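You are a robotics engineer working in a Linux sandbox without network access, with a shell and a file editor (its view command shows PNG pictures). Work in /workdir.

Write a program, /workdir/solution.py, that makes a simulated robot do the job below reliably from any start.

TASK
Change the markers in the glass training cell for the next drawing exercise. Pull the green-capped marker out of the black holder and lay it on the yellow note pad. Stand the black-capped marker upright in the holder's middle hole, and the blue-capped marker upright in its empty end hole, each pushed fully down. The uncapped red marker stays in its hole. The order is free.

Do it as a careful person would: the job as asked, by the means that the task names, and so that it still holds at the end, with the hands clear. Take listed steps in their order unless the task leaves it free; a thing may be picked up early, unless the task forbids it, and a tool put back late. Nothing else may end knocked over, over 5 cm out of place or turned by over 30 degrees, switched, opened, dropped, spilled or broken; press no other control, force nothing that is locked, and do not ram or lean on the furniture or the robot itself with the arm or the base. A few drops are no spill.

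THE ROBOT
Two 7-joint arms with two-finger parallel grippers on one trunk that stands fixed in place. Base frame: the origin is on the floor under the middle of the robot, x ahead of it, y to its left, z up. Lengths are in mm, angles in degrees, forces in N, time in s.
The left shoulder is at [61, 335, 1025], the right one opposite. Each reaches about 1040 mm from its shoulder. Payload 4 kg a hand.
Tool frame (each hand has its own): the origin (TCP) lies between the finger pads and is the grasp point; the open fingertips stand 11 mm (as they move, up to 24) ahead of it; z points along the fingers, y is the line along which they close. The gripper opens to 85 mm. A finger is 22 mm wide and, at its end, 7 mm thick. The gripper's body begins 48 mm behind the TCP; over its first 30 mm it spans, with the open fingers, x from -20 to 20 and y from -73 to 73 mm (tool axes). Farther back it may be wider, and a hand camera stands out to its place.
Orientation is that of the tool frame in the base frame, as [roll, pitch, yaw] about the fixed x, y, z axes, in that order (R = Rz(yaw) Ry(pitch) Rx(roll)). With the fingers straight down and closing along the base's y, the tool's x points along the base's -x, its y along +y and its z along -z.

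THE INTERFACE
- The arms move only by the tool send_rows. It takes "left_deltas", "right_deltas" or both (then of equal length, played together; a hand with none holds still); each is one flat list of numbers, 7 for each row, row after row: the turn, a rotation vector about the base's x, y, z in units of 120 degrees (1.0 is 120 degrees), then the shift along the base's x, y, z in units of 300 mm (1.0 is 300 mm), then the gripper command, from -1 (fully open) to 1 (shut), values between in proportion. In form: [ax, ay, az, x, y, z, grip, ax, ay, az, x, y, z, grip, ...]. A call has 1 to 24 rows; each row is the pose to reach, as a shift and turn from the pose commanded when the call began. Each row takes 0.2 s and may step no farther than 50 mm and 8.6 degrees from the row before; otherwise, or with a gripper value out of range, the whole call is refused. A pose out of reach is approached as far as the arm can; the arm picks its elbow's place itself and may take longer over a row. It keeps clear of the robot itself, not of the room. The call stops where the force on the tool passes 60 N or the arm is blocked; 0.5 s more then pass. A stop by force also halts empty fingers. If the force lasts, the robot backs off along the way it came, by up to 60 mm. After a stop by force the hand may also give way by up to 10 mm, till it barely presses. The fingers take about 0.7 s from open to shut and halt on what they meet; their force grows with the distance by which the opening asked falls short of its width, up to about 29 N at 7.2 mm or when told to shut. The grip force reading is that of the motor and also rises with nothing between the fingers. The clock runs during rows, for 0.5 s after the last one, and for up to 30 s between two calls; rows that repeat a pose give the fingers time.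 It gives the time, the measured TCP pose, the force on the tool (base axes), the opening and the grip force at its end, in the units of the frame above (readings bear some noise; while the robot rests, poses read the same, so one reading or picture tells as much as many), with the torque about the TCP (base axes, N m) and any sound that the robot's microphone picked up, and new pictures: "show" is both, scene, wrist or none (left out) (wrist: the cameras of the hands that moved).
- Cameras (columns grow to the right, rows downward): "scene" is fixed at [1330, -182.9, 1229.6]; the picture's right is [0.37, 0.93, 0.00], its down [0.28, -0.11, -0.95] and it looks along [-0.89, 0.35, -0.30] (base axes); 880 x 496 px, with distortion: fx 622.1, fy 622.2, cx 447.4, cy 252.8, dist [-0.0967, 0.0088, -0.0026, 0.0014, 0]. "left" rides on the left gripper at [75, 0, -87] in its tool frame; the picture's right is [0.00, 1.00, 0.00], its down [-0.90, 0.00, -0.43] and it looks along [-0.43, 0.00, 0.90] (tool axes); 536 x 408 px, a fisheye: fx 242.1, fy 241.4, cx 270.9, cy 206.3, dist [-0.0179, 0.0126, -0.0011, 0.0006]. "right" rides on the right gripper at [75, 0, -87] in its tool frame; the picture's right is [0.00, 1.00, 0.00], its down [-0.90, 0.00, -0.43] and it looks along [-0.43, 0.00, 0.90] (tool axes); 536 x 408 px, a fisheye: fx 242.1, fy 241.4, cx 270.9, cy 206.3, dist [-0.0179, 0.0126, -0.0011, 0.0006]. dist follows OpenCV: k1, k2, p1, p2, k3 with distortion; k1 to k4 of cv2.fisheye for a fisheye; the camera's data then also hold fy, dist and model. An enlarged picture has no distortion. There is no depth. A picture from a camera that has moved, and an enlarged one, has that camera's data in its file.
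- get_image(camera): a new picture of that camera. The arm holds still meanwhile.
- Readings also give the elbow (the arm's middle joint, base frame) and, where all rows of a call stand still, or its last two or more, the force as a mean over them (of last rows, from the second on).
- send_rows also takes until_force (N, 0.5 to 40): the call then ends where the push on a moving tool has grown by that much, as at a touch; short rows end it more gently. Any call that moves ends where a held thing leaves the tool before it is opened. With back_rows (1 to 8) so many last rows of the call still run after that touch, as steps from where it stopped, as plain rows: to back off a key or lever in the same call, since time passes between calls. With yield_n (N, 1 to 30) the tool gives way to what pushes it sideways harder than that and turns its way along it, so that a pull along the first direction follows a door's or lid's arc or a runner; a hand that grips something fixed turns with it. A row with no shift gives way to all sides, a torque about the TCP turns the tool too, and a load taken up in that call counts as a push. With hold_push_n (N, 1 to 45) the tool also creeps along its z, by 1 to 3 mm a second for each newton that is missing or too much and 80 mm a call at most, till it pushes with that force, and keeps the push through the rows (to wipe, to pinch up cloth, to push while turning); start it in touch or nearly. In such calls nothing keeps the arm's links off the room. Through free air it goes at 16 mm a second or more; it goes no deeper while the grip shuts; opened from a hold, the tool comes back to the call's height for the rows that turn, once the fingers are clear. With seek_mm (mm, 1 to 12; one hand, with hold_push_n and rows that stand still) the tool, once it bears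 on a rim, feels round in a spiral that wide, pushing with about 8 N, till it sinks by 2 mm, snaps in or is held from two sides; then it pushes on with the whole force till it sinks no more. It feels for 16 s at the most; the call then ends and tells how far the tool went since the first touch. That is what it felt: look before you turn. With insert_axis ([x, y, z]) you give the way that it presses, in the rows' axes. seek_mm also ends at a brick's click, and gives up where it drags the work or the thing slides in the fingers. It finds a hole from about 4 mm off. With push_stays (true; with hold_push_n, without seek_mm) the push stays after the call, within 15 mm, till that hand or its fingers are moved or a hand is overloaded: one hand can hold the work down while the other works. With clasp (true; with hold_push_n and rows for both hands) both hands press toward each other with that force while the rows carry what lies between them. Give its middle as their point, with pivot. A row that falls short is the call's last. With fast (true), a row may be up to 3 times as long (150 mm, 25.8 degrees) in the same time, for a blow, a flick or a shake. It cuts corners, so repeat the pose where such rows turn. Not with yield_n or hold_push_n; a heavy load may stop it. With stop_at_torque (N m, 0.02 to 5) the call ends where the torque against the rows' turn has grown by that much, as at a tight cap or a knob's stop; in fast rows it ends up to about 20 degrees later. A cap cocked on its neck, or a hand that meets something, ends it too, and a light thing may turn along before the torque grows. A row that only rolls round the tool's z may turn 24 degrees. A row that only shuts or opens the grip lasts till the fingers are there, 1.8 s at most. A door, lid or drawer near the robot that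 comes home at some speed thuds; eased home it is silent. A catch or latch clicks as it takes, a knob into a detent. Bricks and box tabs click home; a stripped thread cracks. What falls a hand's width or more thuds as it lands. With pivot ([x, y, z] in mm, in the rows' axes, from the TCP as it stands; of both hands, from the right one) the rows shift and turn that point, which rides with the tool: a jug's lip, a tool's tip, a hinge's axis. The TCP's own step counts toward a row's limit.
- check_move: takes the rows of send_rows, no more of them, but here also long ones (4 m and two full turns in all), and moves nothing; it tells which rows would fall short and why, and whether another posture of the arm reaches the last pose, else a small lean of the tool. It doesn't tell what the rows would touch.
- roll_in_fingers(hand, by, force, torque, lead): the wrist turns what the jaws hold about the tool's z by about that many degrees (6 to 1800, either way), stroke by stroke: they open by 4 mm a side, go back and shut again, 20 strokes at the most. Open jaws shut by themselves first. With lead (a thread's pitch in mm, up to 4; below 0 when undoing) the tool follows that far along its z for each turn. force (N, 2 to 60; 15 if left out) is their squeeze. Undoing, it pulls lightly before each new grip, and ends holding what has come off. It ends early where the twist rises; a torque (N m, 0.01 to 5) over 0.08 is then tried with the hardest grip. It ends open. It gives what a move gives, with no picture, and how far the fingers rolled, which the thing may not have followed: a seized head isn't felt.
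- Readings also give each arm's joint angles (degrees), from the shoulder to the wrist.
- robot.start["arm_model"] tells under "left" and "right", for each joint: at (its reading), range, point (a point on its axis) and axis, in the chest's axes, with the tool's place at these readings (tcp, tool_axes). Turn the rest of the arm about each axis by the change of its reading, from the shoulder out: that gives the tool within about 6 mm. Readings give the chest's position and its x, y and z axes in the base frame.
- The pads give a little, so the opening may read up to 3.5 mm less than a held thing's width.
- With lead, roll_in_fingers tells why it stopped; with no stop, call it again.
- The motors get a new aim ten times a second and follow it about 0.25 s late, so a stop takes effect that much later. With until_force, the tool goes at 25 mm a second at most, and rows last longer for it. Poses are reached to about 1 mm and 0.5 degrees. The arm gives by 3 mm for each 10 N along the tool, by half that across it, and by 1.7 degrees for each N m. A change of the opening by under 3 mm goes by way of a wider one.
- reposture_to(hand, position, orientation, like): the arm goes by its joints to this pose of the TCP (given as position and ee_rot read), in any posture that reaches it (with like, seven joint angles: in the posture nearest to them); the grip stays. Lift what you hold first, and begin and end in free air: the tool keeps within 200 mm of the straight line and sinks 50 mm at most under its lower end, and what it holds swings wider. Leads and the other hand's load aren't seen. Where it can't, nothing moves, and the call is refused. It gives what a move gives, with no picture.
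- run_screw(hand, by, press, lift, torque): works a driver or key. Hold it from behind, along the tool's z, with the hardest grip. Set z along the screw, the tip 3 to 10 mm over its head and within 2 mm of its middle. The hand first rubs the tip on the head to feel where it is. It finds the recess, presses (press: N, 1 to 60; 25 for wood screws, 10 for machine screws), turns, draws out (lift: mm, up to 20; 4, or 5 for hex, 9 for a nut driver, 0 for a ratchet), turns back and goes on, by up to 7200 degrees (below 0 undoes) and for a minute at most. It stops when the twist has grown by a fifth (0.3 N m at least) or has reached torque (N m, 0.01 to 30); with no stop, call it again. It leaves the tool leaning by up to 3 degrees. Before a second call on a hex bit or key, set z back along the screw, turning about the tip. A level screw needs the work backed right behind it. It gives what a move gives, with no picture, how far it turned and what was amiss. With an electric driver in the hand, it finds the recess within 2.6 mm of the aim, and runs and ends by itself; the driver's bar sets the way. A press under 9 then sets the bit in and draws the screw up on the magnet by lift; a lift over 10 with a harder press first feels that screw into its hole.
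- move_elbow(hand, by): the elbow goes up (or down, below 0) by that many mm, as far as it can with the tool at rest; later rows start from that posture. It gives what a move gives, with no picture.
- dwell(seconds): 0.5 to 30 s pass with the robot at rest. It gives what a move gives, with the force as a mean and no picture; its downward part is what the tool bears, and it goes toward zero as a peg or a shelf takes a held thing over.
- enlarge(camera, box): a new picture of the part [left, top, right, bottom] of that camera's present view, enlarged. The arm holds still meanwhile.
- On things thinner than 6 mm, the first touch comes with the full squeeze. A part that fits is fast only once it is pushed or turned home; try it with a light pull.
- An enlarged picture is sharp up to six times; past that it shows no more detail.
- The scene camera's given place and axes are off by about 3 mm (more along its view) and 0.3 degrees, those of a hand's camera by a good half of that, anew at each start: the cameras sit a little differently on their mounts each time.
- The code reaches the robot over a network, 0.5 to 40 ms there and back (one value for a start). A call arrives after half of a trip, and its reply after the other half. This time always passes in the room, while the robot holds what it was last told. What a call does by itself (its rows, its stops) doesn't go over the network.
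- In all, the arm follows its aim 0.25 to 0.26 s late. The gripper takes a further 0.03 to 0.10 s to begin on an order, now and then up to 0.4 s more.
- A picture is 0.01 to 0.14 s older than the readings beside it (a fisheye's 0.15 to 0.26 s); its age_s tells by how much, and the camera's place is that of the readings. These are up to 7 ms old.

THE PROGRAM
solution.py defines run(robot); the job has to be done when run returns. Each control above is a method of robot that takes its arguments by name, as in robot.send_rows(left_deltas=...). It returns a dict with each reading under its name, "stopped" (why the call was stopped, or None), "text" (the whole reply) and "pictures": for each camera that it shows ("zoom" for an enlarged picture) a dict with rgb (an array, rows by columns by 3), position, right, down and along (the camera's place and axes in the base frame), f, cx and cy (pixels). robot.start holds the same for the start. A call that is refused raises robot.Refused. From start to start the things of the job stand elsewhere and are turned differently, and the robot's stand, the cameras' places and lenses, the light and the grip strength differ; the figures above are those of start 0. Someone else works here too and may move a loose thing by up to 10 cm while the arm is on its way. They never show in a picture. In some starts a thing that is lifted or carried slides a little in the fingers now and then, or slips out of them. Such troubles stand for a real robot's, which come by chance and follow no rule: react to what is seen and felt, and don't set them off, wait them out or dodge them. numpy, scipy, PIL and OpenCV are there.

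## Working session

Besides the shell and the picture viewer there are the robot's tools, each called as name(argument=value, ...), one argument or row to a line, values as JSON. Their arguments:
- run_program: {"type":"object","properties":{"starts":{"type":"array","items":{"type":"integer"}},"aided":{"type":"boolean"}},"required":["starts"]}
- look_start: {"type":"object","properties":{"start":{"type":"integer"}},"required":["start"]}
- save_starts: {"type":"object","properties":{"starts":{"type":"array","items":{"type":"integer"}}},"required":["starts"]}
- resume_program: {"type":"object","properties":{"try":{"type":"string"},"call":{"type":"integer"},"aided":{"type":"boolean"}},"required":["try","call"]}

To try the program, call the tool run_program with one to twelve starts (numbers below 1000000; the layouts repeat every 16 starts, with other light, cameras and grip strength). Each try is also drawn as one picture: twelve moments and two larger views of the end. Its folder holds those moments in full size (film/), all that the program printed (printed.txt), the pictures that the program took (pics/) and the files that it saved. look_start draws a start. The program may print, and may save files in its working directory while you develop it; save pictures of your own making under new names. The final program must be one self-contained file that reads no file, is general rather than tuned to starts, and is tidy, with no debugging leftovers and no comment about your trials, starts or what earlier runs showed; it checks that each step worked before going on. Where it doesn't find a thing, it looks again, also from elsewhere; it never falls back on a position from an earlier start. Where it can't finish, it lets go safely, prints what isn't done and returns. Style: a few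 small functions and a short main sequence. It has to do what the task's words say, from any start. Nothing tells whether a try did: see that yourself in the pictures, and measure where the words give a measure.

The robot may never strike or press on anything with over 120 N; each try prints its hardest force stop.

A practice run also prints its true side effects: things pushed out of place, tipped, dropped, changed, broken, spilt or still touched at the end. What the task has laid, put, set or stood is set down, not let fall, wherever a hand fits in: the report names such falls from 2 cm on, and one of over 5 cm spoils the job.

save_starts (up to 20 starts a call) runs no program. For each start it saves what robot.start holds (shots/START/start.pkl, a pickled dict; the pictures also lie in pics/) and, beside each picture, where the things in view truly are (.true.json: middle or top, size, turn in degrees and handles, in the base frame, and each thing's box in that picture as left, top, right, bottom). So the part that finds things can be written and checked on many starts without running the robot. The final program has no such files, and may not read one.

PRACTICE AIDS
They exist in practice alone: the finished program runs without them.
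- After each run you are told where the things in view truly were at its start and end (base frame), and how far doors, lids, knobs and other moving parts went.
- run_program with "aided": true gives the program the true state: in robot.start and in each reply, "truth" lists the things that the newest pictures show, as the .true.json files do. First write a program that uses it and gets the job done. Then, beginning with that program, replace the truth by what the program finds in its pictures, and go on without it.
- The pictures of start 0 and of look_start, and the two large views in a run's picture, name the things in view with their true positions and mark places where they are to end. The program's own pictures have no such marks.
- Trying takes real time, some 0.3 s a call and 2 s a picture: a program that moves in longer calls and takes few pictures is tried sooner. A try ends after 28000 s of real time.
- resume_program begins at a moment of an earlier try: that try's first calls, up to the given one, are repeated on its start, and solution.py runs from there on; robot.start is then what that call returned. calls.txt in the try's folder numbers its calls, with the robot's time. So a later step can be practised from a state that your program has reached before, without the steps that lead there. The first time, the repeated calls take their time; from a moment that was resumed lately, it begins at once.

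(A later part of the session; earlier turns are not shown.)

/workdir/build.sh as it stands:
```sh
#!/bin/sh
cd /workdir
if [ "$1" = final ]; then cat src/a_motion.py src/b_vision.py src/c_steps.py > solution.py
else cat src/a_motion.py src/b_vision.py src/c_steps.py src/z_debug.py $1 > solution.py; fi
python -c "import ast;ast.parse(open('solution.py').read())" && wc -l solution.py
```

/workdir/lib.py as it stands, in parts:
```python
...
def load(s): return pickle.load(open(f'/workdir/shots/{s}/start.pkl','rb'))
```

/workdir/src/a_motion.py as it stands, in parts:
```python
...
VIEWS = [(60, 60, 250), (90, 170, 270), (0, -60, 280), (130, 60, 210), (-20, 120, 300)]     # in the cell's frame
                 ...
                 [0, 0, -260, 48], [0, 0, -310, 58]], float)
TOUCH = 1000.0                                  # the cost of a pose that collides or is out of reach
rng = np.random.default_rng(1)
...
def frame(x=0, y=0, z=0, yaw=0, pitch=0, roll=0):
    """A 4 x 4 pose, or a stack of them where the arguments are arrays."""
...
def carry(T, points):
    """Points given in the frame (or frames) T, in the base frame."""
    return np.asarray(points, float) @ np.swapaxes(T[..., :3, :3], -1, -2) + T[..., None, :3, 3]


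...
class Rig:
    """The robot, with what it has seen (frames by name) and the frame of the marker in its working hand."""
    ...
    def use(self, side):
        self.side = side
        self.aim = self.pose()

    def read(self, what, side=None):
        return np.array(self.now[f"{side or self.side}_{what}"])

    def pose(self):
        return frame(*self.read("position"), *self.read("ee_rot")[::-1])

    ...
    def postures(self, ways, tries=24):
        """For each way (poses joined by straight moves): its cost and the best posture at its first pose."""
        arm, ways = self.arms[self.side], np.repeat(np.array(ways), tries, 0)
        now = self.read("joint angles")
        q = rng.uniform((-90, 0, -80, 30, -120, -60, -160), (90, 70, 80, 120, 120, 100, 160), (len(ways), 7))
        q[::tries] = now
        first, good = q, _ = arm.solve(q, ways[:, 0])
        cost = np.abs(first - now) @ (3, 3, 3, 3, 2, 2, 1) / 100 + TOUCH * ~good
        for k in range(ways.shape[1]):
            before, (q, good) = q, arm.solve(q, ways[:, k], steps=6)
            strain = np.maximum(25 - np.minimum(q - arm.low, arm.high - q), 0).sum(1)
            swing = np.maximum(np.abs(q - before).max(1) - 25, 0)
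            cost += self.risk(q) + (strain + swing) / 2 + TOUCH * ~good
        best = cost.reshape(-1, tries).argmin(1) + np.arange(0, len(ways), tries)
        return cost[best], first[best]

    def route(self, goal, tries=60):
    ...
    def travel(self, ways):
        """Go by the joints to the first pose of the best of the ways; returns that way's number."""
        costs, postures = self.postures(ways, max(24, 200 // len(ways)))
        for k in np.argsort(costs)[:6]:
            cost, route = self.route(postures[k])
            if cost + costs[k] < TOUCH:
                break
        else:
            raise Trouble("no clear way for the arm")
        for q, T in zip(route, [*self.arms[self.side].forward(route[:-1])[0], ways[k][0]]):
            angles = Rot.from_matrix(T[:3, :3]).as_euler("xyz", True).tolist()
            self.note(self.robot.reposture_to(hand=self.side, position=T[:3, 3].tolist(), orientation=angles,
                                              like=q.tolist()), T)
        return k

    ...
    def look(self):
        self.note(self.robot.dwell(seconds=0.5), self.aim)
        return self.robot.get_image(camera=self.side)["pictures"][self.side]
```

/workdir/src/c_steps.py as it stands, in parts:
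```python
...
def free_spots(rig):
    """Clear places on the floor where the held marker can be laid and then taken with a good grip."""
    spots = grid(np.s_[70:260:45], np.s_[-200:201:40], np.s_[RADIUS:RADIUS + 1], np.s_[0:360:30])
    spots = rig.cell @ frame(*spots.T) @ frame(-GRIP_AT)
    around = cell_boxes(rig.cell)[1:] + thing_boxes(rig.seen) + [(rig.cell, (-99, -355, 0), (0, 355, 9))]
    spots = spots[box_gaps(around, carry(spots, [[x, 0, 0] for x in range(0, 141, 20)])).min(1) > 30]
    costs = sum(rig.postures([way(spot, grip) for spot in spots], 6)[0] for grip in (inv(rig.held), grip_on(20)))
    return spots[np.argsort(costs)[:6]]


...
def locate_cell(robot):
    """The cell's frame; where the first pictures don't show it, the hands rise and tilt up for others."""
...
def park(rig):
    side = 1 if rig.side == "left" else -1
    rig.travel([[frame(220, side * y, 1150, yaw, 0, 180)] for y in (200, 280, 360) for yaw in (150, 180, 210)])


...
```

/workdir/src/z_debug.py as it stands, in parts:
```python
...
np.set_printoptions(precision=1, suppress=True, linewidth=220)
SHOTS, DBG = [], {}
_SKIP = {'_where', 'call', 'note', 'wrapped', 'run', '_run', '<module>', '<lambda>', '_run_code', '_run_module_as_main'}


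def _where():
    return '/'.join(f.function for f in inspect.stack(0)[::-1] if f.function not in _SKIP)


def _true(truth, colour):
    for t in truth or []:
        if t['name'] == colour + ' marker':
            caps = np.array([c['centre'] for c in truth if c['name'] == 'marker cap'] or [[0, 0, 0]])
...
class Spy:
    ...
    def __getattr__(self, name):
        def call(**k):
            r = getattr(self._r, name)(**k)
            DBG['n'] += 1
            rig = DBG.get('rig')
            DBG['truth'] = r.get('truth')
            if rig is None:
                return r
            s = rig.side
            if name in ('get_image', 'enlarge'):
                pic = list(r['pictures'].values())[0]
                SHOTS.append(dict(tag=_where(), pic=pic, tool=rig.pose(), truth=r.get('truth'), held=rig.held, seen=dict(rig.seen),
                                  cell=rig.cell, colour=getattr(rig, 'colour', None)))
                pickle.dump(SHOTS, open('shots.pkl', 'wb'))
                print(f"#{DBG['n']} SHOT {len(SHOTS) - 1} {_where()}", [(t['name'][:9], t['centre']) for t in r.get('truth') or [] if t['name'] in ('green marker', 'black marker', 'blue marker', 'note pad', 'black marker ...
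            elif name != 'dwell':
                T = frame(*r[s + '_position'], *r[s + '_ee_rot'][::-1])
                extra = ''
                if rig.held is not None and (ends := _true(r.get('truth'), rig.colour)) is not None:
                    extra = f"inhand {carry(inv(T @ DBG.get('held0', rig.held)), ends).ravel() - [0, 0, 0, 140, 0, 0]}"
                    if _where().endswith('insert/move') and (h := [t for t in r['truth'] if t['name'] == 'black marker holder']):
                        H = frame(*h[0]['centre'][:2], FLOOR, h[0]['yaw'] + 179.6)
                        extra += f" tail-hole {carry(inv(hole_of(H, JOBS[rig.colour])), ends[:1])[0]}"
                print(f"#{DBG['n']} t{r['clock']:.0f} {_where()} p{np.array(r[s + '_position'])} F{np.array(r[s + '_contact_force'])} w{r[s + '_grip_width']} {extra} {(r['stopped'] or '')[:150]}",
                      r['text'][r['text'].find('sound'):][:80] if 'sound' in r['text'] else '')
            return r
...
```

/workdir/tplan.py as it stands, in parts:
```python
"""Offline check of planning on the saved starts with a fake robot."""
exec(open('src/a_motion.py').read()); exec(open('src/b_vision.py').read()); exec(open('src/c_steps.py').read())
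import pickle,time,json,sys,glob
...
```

View /workdir/pics/a.png

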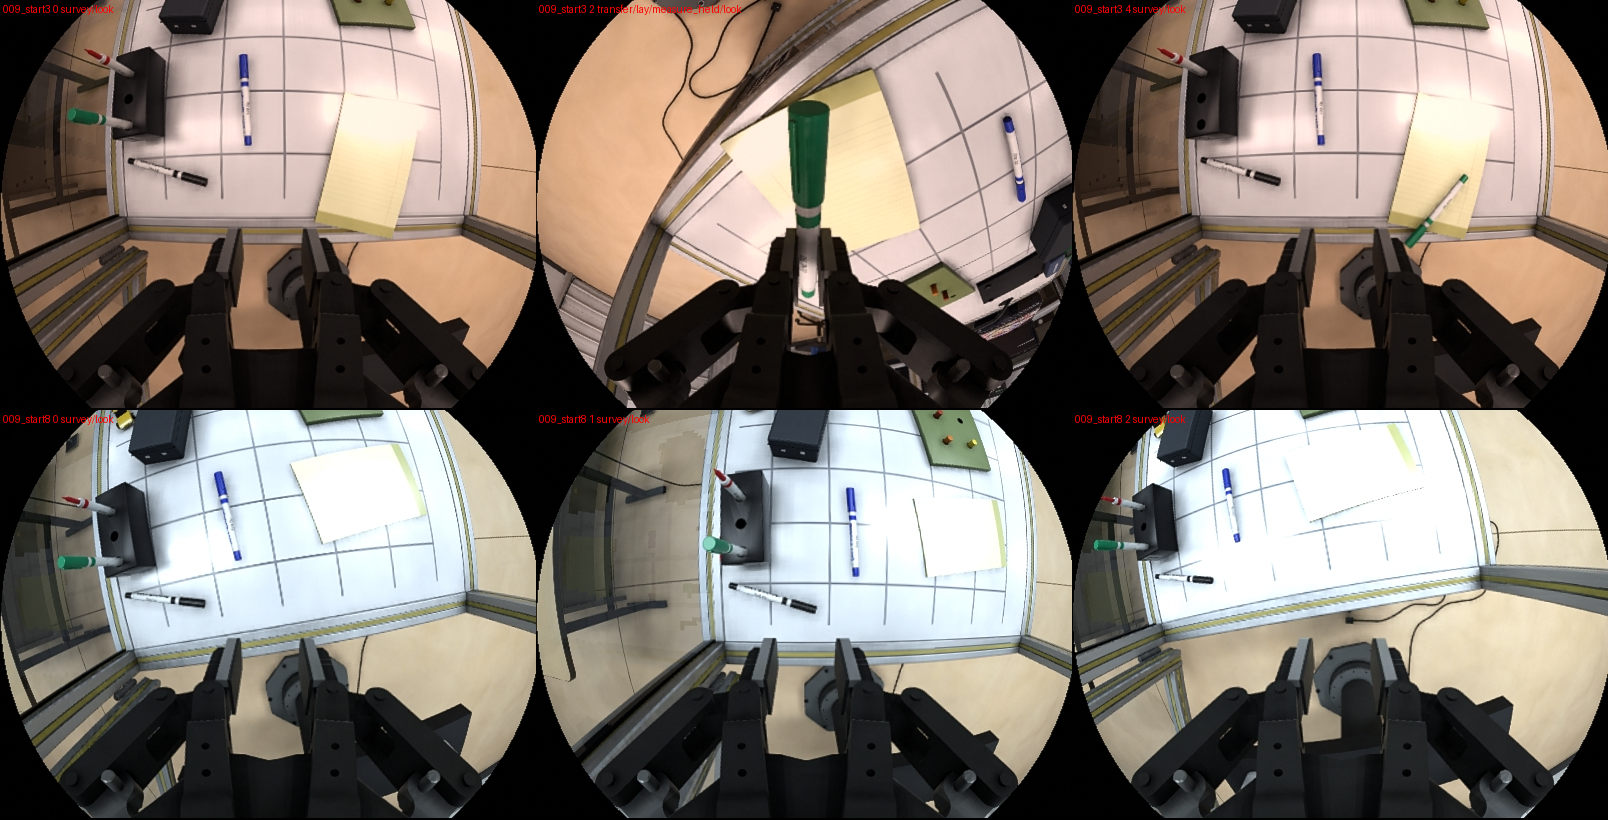

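```bash
cd /workdir; head -c 1500 runs/009_start12/calls.txt; echo; tail -n 22 runs/009_start12/calls.txt | cut -c1-300; python - <<'E'
import pickle
st=pickle.load(open('shots/12/start.pkl','rb'))
print(st['arm_model']['left'])
E
```

```text
1 3.1 s reposture_to
2 4.4 s reposture_to
3 5.7 s reposture_to
4 7.8 s send_rows
5 10.2 s reposture_to
6 12.3 s reposture_to
7 14.5 s reposture_to
8 16.6 s reposture_to
9 18.8 s reposture_to
10 21.0 s reposture_to
11 22.0 s dwell
12 22.0 s get_image
13 29.2 s reposture_to
14 31.1 s reposture_to
15 33.0 s reposture_to
16 34.8 s reposture_to
17 35.9 s dwell
18 35.9 s get_image
19 37.5 s send_rows
20 41.6 s send_rows
21 43.3 s send_rows
22 46.7 s send_rows
23 47.6 s send_rows
24 49.5 s reposture_to
25 51.1 s reposture_to
26 52.6 s reposture_to
27 54.0 s reposture_to
28 55.1 s dwell
29 55.1 s get_image
30 55.1 s enlarge
31 56.9 s send_rows
32 60.5 s send_rows
33 62.2 s send_rows
34 65.2 s send_rows
35 66.5 s send_rows
36 69.5 s send_rows
37 71.5 s reposture_to
38 73.5 s reposture_to
39 75.4 s reposture_to
40 77.3 s reposture_to
41 78.4 s dwell
42 78.4 s get_image
43 85.7 s reposture_to
44 87.6 s reposture_to
45 89.5 s reposture_to
46 91.4 s reposture_to
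47 93.3 s reposture_to
48 94.3 s dwell
49 94.4 s get_image
50 98.2 s send_rows
51 102.6 s send_rows
52 103.4 s send_rows
53 105.1 s send_rows
54 107.0 s send_rows
55 109.3 s reposture_to
56 111.2 s reposture_to
57 113.2 s reposture_to
58 115.3 s reposture_to
59 117.5 s reposture_to
60 119.8 s reposture_to
61 120.8 s dwell
62 120.8 s get_image
63 120.9 s enlarge
64 123.1 s send_rows
65 124.1 s dwell
66 124.1 s get_image
67 124.2 s enlarge
68 125.5 s send_rows
69 129.7 s send_rows
70 134.6 s send_rows
71 136.3 s send_rows
72 138.6 s
84 156.2 s get_image
85 160.9 s send_rows
86 161.8 s reposture_to
87 162.5 s reposture_to
88 163.6 s dwell
89 163.6 s get_image
90 168.3 s send_rows
91 169.2 s reposture_to
92 169.9 s reposture_to
93 170.9 s dwell
94 171.0 s get_image
95 175.8 s send_rows
96 176.6 s reposture_to
97 177.3 s reposture_to
98 178.4 s dwell
99 178.4 s get_image
100 182.9 s send_rows
101 185.6 s reposture_to
102 187.8 s reposture_to
103 189.7 s reposture_to
104 191.2 s reposture_to
105 192.8 s reposture_to
{'at': [-102.07, -30.34, -66.28, 96.41, -27.74, 96.02, -144.06], 'range': [[-175.0, 175.0], [-126.0, 126.0], [-175.0, 175.0], [2.0, 145.0], [-175.0, 175.0], [-117.0, 117.0], [-175.0, 175.0]], 'point': [[60.0, 330.0, -128.4], [54.7, 328.9, 0.0], [70.7, 223.6, 181.6], [96.5, 115.3, 360.2], [268.0, 232.4, 379.3], [353.5, 294.0, 390.5], [353.7, 293.9, 223.0]], 'axis': [[0.0, 0.0, -1.0], [-0.9779, -0.209, 0.0], [0.1056, -0.4939, 0.8631], [-0.5586, 0.6886, 0.4624], [0.8058, 0.5828, 0.1056], [-0.586, 0.8103, -0.0006], [0.0009, 0.0, -1.0]], 'slides': [False, False, False, False, False, False, False], 'tcp': [353.9, 293.9, 80.9], 'tool_axes': [[-1.0, 0.0012, -0.0009], [0.0012, 1.0, 0.0], [0.0009, 0.0, -1.0]]}
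```

```bash
cd /workdir; python - <<'E'
import pickle,glob
for n in range(32):
    st=pickle.load(open(f'shots/{n}/start.pkl','rb'))
    print(n,[round(v) for v in st['left_joint angles']],[round(v) for v in st['left_position']],[round(v) for v in st['right_joint angles']],[round(v) for v in st['right_position']], st['chest position'])
E
cat t7.py
```

```text
0 [12, 0, 3, 80, 0, 100, 171] [366, 278, 1191] [27, 24, -13, 56, 6, 100, 142] [456, -62, 1157] [-0.1, -0.1, 1024.9]
1 [47, -19, 21, 110, 7, 87, 153] [251, 280, 1099] [48, 19, 4, 78, -1, 83, 136] [376, -10, 1077] [-0.0, -0.0, 1024.9]
2 [9, -12, -7, 99, -2, 93, 164] [276, 256, 1142] [-106, -11, -88, 90, -11, 90, -162] [374, -335, 1129] [0.0, 0.0, 1024.7]
3 [112, -20, 91, 80, 20, 99, 162] [417, 349, 1163] [48, 21, 1, 66, 0, 93, 133] [376, 14, 1122] [0.1, 0.0, 1024.8]
4 [-97, -19, -73, 83, -18, 102, -160] [358, 289, 1176] [45, 17, 1, 75, 0, 88, 136] [375, -24, 1106] [-0.0, 0.2, 1024.9]
5 [55, -15, 25, 94, 6, 100, 150] [271, 261, 1175] [47, 19, 2, 72, -1, 90, 135] [376, -8, 1111] [-0.1, -0.1, 1024.9]
6 [46, -7, 19, 100, 2, 86, 153] [308, 216, 1112] [38, 11, -1, 75, 0, 94, 142] [366, -86, 1151] [0.1, -0.0, 1025.0]
7 [20, -11, 0, 93, 0, 97, 161] [280, 252, 1169] [110, -34, 66, 93, 32, 101, 138] [374, -336, 1129] [0.1, 0.0, 1024.8]
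8 [25, -11, 4, 107, 1, 84, 160] [278, 253, 1097] [43, 16, 0, 72, 0, 91, 137] [375, -32, 1126] [-0.2, -0.1, 1024.8]
9 [34, -11, 11, 101, 2, 91, 157] [281, 250, 1131] [39, 12, 0, 70, 0, 98, 141] [368, -79, 1170] [-0.2, 0.0, 1024.5]
10 [53, 27, 3, 52, -1, 101, 130] [372, -59, 1152] [-22, -2, -3, 83, 0, 99, -162] [343, -422, 1185] [-0.0, 0.1, 1024.8]
11 [11, 1, 1, 77, 0, 103, 170] [367, 276, 1205] [23, 24, -16, 72, 6, 85, 141] [455, -68, 1077] [-0.1, 0.0, 1024.6]
12 [-102, -30, -66, 96, -28, 96, -144] [354, 294, 1106] [43, 17, 0, 71, 0, 93, 136] [375, -30, 1132] [-0.1, 0.0, 1024.9]
13 [24, 4, 33, 90, -2, 86, -171] [402, 365, 1115] [47, 20, 2, 77, -1, 84, 135] [376, -6, 1077] [0.0, -0.0, 1024.8]
14 [33, -13, 11, 103, 2, 89, 157] [274, 258, 1123] [46, 18, 2, 79, -1, 83, 136] [376, -21, 1077] [0.0, -0.0, 1024.5]
15 [23, -7, 1, 84, 0, 103, 158] [296, 232, 1206] [-107, -17, -81, 90, -17, 93, -154] [374, -336, 1129] [-0.0, 0.2, 1024.8]
16 [28, -12, 7, 94, 2, 98, 159] [274, 258, 1170] [24, 23, -15, 65, 6, 93, 142] [454, -70, 1120] [0.0, 0.1, 1024.7]
17 [9, 0, 0, 90, 0, 90, 170] [367, 277, 1136] [47, 20, 2, 77, -1, 84, 135] [376, -4, 1077] [0.2, -0.0, 1024.9]
18 [18, -7, -3, 86, 0, 101, 158] [297, 231, 1191] [105, -29, 70, 93, 27, 97, 146] [374, -335, 1129] [-0.1, 0.0, 1024.8]
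19 [-110, -38, -51, 102, -29, 102, -121] [305, 344, 1106] [48, 20, 3, 76, -1, 84, 135] [376, 2, 1077] [0.1, 0.0, 1024.8]
20 [49, -11, 22, 102, 4, 88, 152] [288, 243, 1120] [41, 14, 0, 69, 0, 97, 139] [372, -54, 1159] [0.1, 0.0, 1024.9]
21 [70, -11, 37, 100, 7, 89, 147] [298, 229, 1124] [46, 19, 1, 65, 0, 96, 135] [376, -8, 1144] [-0.0, -0.2, 1024.8]
22 [33, -10, 10, 102, 2, 87, 156] [290, 240, 1116] [40, 13, 0, 71, 0, 97, 140] [369, -71, 1162] [0.0, 0.1, 1024.8]
23 [18, -10, -2, 96, 0, 94, 160] [286, 245, 1149] [-110, -21, -76, 86, -21, 98, -148] [374, -335, 1149] [-0.0, 0.1, 1024.6]
24 [46, -7, 19, 103, 2, 84, 153] [303, 223, 1101] [42, 16, -1, 75, 0, 89, 137] [374, -38, 1117] [-0.0, 0.1, 1024.9]
25 [14, -1, 5, 83, 0, 98, 171] [363, 282, 1178] [43, 17, -1, 80, 0, 83, 136] [375, -29, 1077] [-0.0, 0.1, 1024.9]
26 [42, 38, -11, 42, 7, 100, 130] [453, -80, 1101] [-16, -1, 1, 83, 0, 99, -163] [349, -416, 1183] [0.2, 0.1, 1024.9]
27 [23, -9, 1, 104, 0, 84, 158] [291, 238, 1101] [44, 16, 1, 74, 0, 90, 137] [375, -37, 1122] [-0.0, -0.1, 1024.7]
28 [54, -13, 25, 104, 5, 87, 151] [283, 248, 1110] [42, 16, -1, 74, 0, 90, 136] [374, -34, 1117] [0.2, 0.2, 1024.8]
29 [-83, -18, -51, 88, -14, 103, -150] [305, 344, 1182] [47, 21, 0, 75, 0, 84, 133] [376, 10, 1077] [0.0, 0.1, 1024.8]
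30 [41, -13, 16, 105, 4, 88, 155] [273, 258, 1115] [37, 16, -7, 82, 2, 82, 136] [374, -42, 1077] [-0.1, -0.2, 1024.8]
31 [20, -10, 0, 93, 0, 97, 160] [282, 249, 1168] [112, -36, 65, 93, 33, 102, 136] [374, -336, 1129] [-0.0, -0.1, 1024.7]
exec(open('tplan.py').read().split('for n in map')[0])
import os
for n in sorted(map(int,os.listdir('shots'))):
    st=pickle.load(open(f'shots/{n}/start.pkl','rb'))
    tr={}
    for f in glob.glob(f'shots/{n}/**/*.true.json',recursive=True):
        j=json.load(open(f)); j=j if isinstance(j,list) else j.get('things',j)
        for t in j: tr[t['name']]=t
    cell=find_cell(st['pictures'].values()); rig=Rig(Fake(st),cell); out=[]
    r0=rig.route
    def route(g):
        c,q=r0(g); out.append((round(c),len(q))); return c,q
    rig.route=route
    idle, working = sorted(rig.arms, key=lambda side: -np.linalg.norm(rig.arms[side].point[1] - carry(cell, [[150, 150, 0]])))
    try:
        rig.use(idle); park(rig); out.append(rig.read('position')); rig.use(working)
        rig.travel([[rig.cell @ frame(*VIEWS[0], yaw, -15, 180)] for yaw in (0, -15, 15)]); park(rig); out.append(rig.read('position'))
    except Trouble as e: out.append(e)
    d=tr.get('cell door',{})
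    print(n,working,round((d.get('yaw',0)-np.degrees(np.arctan2(cell[1,0],cell[0,0])))%180,1),out,flush=True)
```

```bash
cd /workdir; python - <<'E'
import re
p='src/a_motion.py'; s=open(p).read()
s=s.replace('''TOUCH = 1000.0 ''','''EASY = np.array([(-90, 5, -80, 30, -120, -60, -160), (90, 70, 80, 120, 120, 100, 160)])    # the joints' usual ranges
TOUCH = 1000.0 ''')
s=s.replace('''        """For each way (poses joined by straight moves): its cost and the best posture at its first pose."""''','''        """For each way (poses joined by straight moves), several postures at its first pose: their costs, and they."""''')
s=s.replace('''rng.uniform((-90, 0, -80, 30, -120, -60, -160), (90, 70, 80, 120, 120, 100, 160), (len(ways), 7))''','''rng.uniform(*EASY, (len(ways), 7))''')
s=s.replace('''(3, 3, 3, 3, 2, 2, 1) / 100 + TOUCH * ~good
''','''(3, 3, 3, 3, 2, 2, 1) / 100 + TOUCH * ~good
        cost += np.abs(first - first.clip(*EASY))[:, :3].sum(1) / 3
''')
s=s.replace('''        best = cost.reshape(-1, tries).argmin(1) + np.arange(0, len(ways), tries)
        return cost[best], first[best]
''','''        return cost.reshape(-1, tries), first.reshape(-1, tries, 7)
''')
s=s.replace('''        for k in np.argsort(costs)[:6]:
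            cost, route = self.route(postures[k])
            if cost + costs[k] < TOUCH:
                break
        else:
''','''        for _ in range(12):
            k, i = np.unravel_index(costs.argmin(), costs.shape)
            cost, route = self.route(postures[k, i])
            if cost + costs[k, i] < TOUCH:
                break
            costs[np.abs(postures - postures[k, i]).max(2) < 20] += 15
        else:
''')
open(p,'w').write(s)
p='src/c_steps.py'; s=open(p).read()
s=s.replace("6)[0] for grip in (inv","6)[0].min(1) for grip in (inv")
open(p,'w').write(s)
p='src/z_debug.py'; s=open(p).read()
s=s.replace("SHOTS, DBG = [], {}\n","""SHOTS, DBG = [], {}
_print = print


def print(*a):
    with open('log.txt', 'a') as f:
        _print(*a, file=f)
    if str(a[0]).startswith(('Trying', 'Not done', 'Done', 'cpu', 'MOVED', 'SLID')):
        _print(*a)

""")
s=s.replace("cell=rig.cell, colour","cell=rig.cell, q=rig.read('joint angles'), colour")
s=s.replace("w{r[s + '_grip_width']} ","w{r[s + '_grip_width']} {'q%s' % np.int32(r[s + '_joint angles']) if name == 'reposture_to' else ''} ")
open(p,'w').write(s)
E
cat > src/y_views.py <<'E'


def _run(robot):
    cell = locate_cell(robot)
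    rig = Rig(robot, cell)
    idle, working = sorted(rig.arms, key=lambda side: -np.linalg.norm(rig.arms[side].point[1] - carry(cell, [[150, 150, 0]])))
    rig.use(idle)
    park(rig)
    rig.use(working)
    for name, pic in robot.start['pictures'].items():
        SHOTS.append(dict(tag='start ' + name, pic=pic, truth=robot.start.get('truth'), cell=cell))
    for view in VIEWS + [(110, -90, 220)]:
        try:
            rig.travel([[rig.cell @ frame(*view, yaw, -15, 180)] for yaw in (0, -10)])
            rig.look()
        except Trouble as e:
            print('Trying', view, e)
E
timeout 550 python t7.py
```

```text
0 left 1.5 [(2, 4), array([ 220., -200., 1150.]), (12, 7), (5, 5), array([ 220.,  200., 1150.])]
1 left 1.5 [(2, 4), array([ 220., -200., 1150.]), (9, 6), (5, 5), array([ 220.,  200., 1150.])]
2 left 1.5 [(10, 10), array([ 220., -200., 1150.]), (8, 7), (8, 6), array([ 220.,  200., 1150.])]
3 left 1.5 [(2, 4), array([ 220., -200., 1150.]), (9, 5), (6, 5), array([ 220.,  200., 1150.])]
4 left 1.5 [(1, 3), array([ 220., -200., 1150.]), (14, 5), (7, 6), array([ 220.,  200., 1150.])]
5 left 1.5 [(2, 4), array([ 220., -200., 1150.]), (6, 6), (5, 5), array([ 220.,  200., 1150.])]
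6 left 1.5 [(1, 3), array([ 220., -200., 1150.]), (5, 6), (6, 6), array([ 220.,  200., 1150.])]
7 left 1.5 [(3, 3), array([ 220., -200., 1150.]), (6, 6), (6, 6), array([ 220.,  280., 1150.])]
8 left 1.5 [(1, 3), array([ 220., -200., 1150.]), (5, 6), (5, 5), array([ 220.,  200., 1150.])]
9 left 1.5 [(1, 3), array([ 220., -200., 1150.]), (12, 7), (6, 6), array([ 220.,  200., 1150.])]
10 right 46.5 [(2, 4), array([ 220.,  200., 1150.]), (35, 4), (6, 7), array([ 220., -200., 1150.])]
11 left 1.5 [(2, 4), array([ 220., -200., 1150.]), (11, 7), (5, 5), array([ 220.,  200., 1150.])]
12 left 1.5 [(1, 3), array([ 220., -200., 1150.]), (13, 5), (7, 6), array([ 220.,  200., 1150.])]
13 left 1.5 [(2, 4), array([ 220., -200., 1150.]), (7, 6), (5, 6), array([ 220.,  200., 1150.])]
14 left 1.5 [(1, 4), array([ 220., -200., 1150.]), (5, 6), (5, 6), array([ 220.,  200., 1150.])]
15 left 1.5 [(3, 3), array([ 220., -360., 1150.]), (11, 6), (9, 5), array([ 220.,  200., 1150.])]
16 left 1.5 [(2, 4), array([ 220., -200., 1150.]), (5, 6), (5, 5), array([ 220.,  200., 1150.])]
17 left 1.5 [(2, 4), array([ 220., -200., 1150.]), (5, 7), (5, 5), array([ 220.,  200., 1150.])]
18 left 1.5 [(3, 3), array([ 220., -200., 1150.]), (9, 6), (9, 5), array([ 220.,  200., 1150.])]
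19 left 1.5 [(2, 4), array([ 220., -200., 1150.]), (10, 4), (7, 6), array([ 220.,  200., 1150.])]
20 left 1.5 [(1, 3), array([ 220., -200., 1150.]), (6, 6), (5, 5), array([ 220.,  200., 1150.])]
21 left 1.5 [(2, 4), array([ 220., -200., 1150.]), (6, 6), (6, 5), array([ 220.,  200., 1150.])]
22 left 1.5 [(1, 3), array([ 220., -200., 1150.]), (6, 6), (6, 5), array([ 220.,  200., 1150.])]
23 left 1.5 [(4, 4), array([ 220., -360., 1150.]), (8, 6), (8, 6), array([ 220.,  200., 1150.])]
24 left 1.5 [(1, 3), array([ 220., -200., 1150.]), (7, 6), (6, 5), array([ 220.,  200., 1150.])]
25 left 1.5 [(1, 4), array([ 220., -200., 1150.]), (11, 7), (6, 5), array([ 220.,  200., 1150.])]
26 right 46.5 [(10, 5), array([ 220.,  200., 1150.]), (32, 4), (6, 7), array([ 220., -200., 1150.])]
27 left 1.5 [(1, 3), array([ 220., -200., 1150.]), (5, 6), (6, 6), array([ 220.,  200., 1150.])]
28 left 1.5 [(1, 3), array([ 220., -200., 1150.]), (5, 6), (5, 5), array([ 220.,  200., 1150.])]
29 left 1.5 [(2, 4), array([ 220., -200., 1150.]), (8, 5), (7, 5), array([ 220.,  200., 1150.])]
30 left 1.5 [(2, 3), array([ 220., -200., 1150.]), (5, 6), (5, 5), array([ 220.,  200., 1150.])]
31 left 1.5 [(3, 3), array([ 220., -200., 1150.]), (6, 6), (6, 5), array([ 220.,  200., 1150.])]
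34 left 1.5 [(4, 4), array([ 220., -360., 1150.]), (11, 6), (8, 5), array([ 220.,  200., 1150.])]
42 right 46.5 [(2, 4), array([ 220.,  200., 1150.]), (45, 4), (6, 7), array([ 220., -200., 1150.])]
58 right 46.5 [(10, 5), array([ 220.,  200., 1150.]), (3, 4), (5, 7), array([ 220., -200., 1150.])]
74 right 46.5 [(4, 5), array([ 220.,  200., 1150.]), (44, 4), (6, 7), array([ 220., -200., 1150.])]
```

```bash
cd /workdir; ./build.sh src/y_views.py
```

```text
794 solution.py
```

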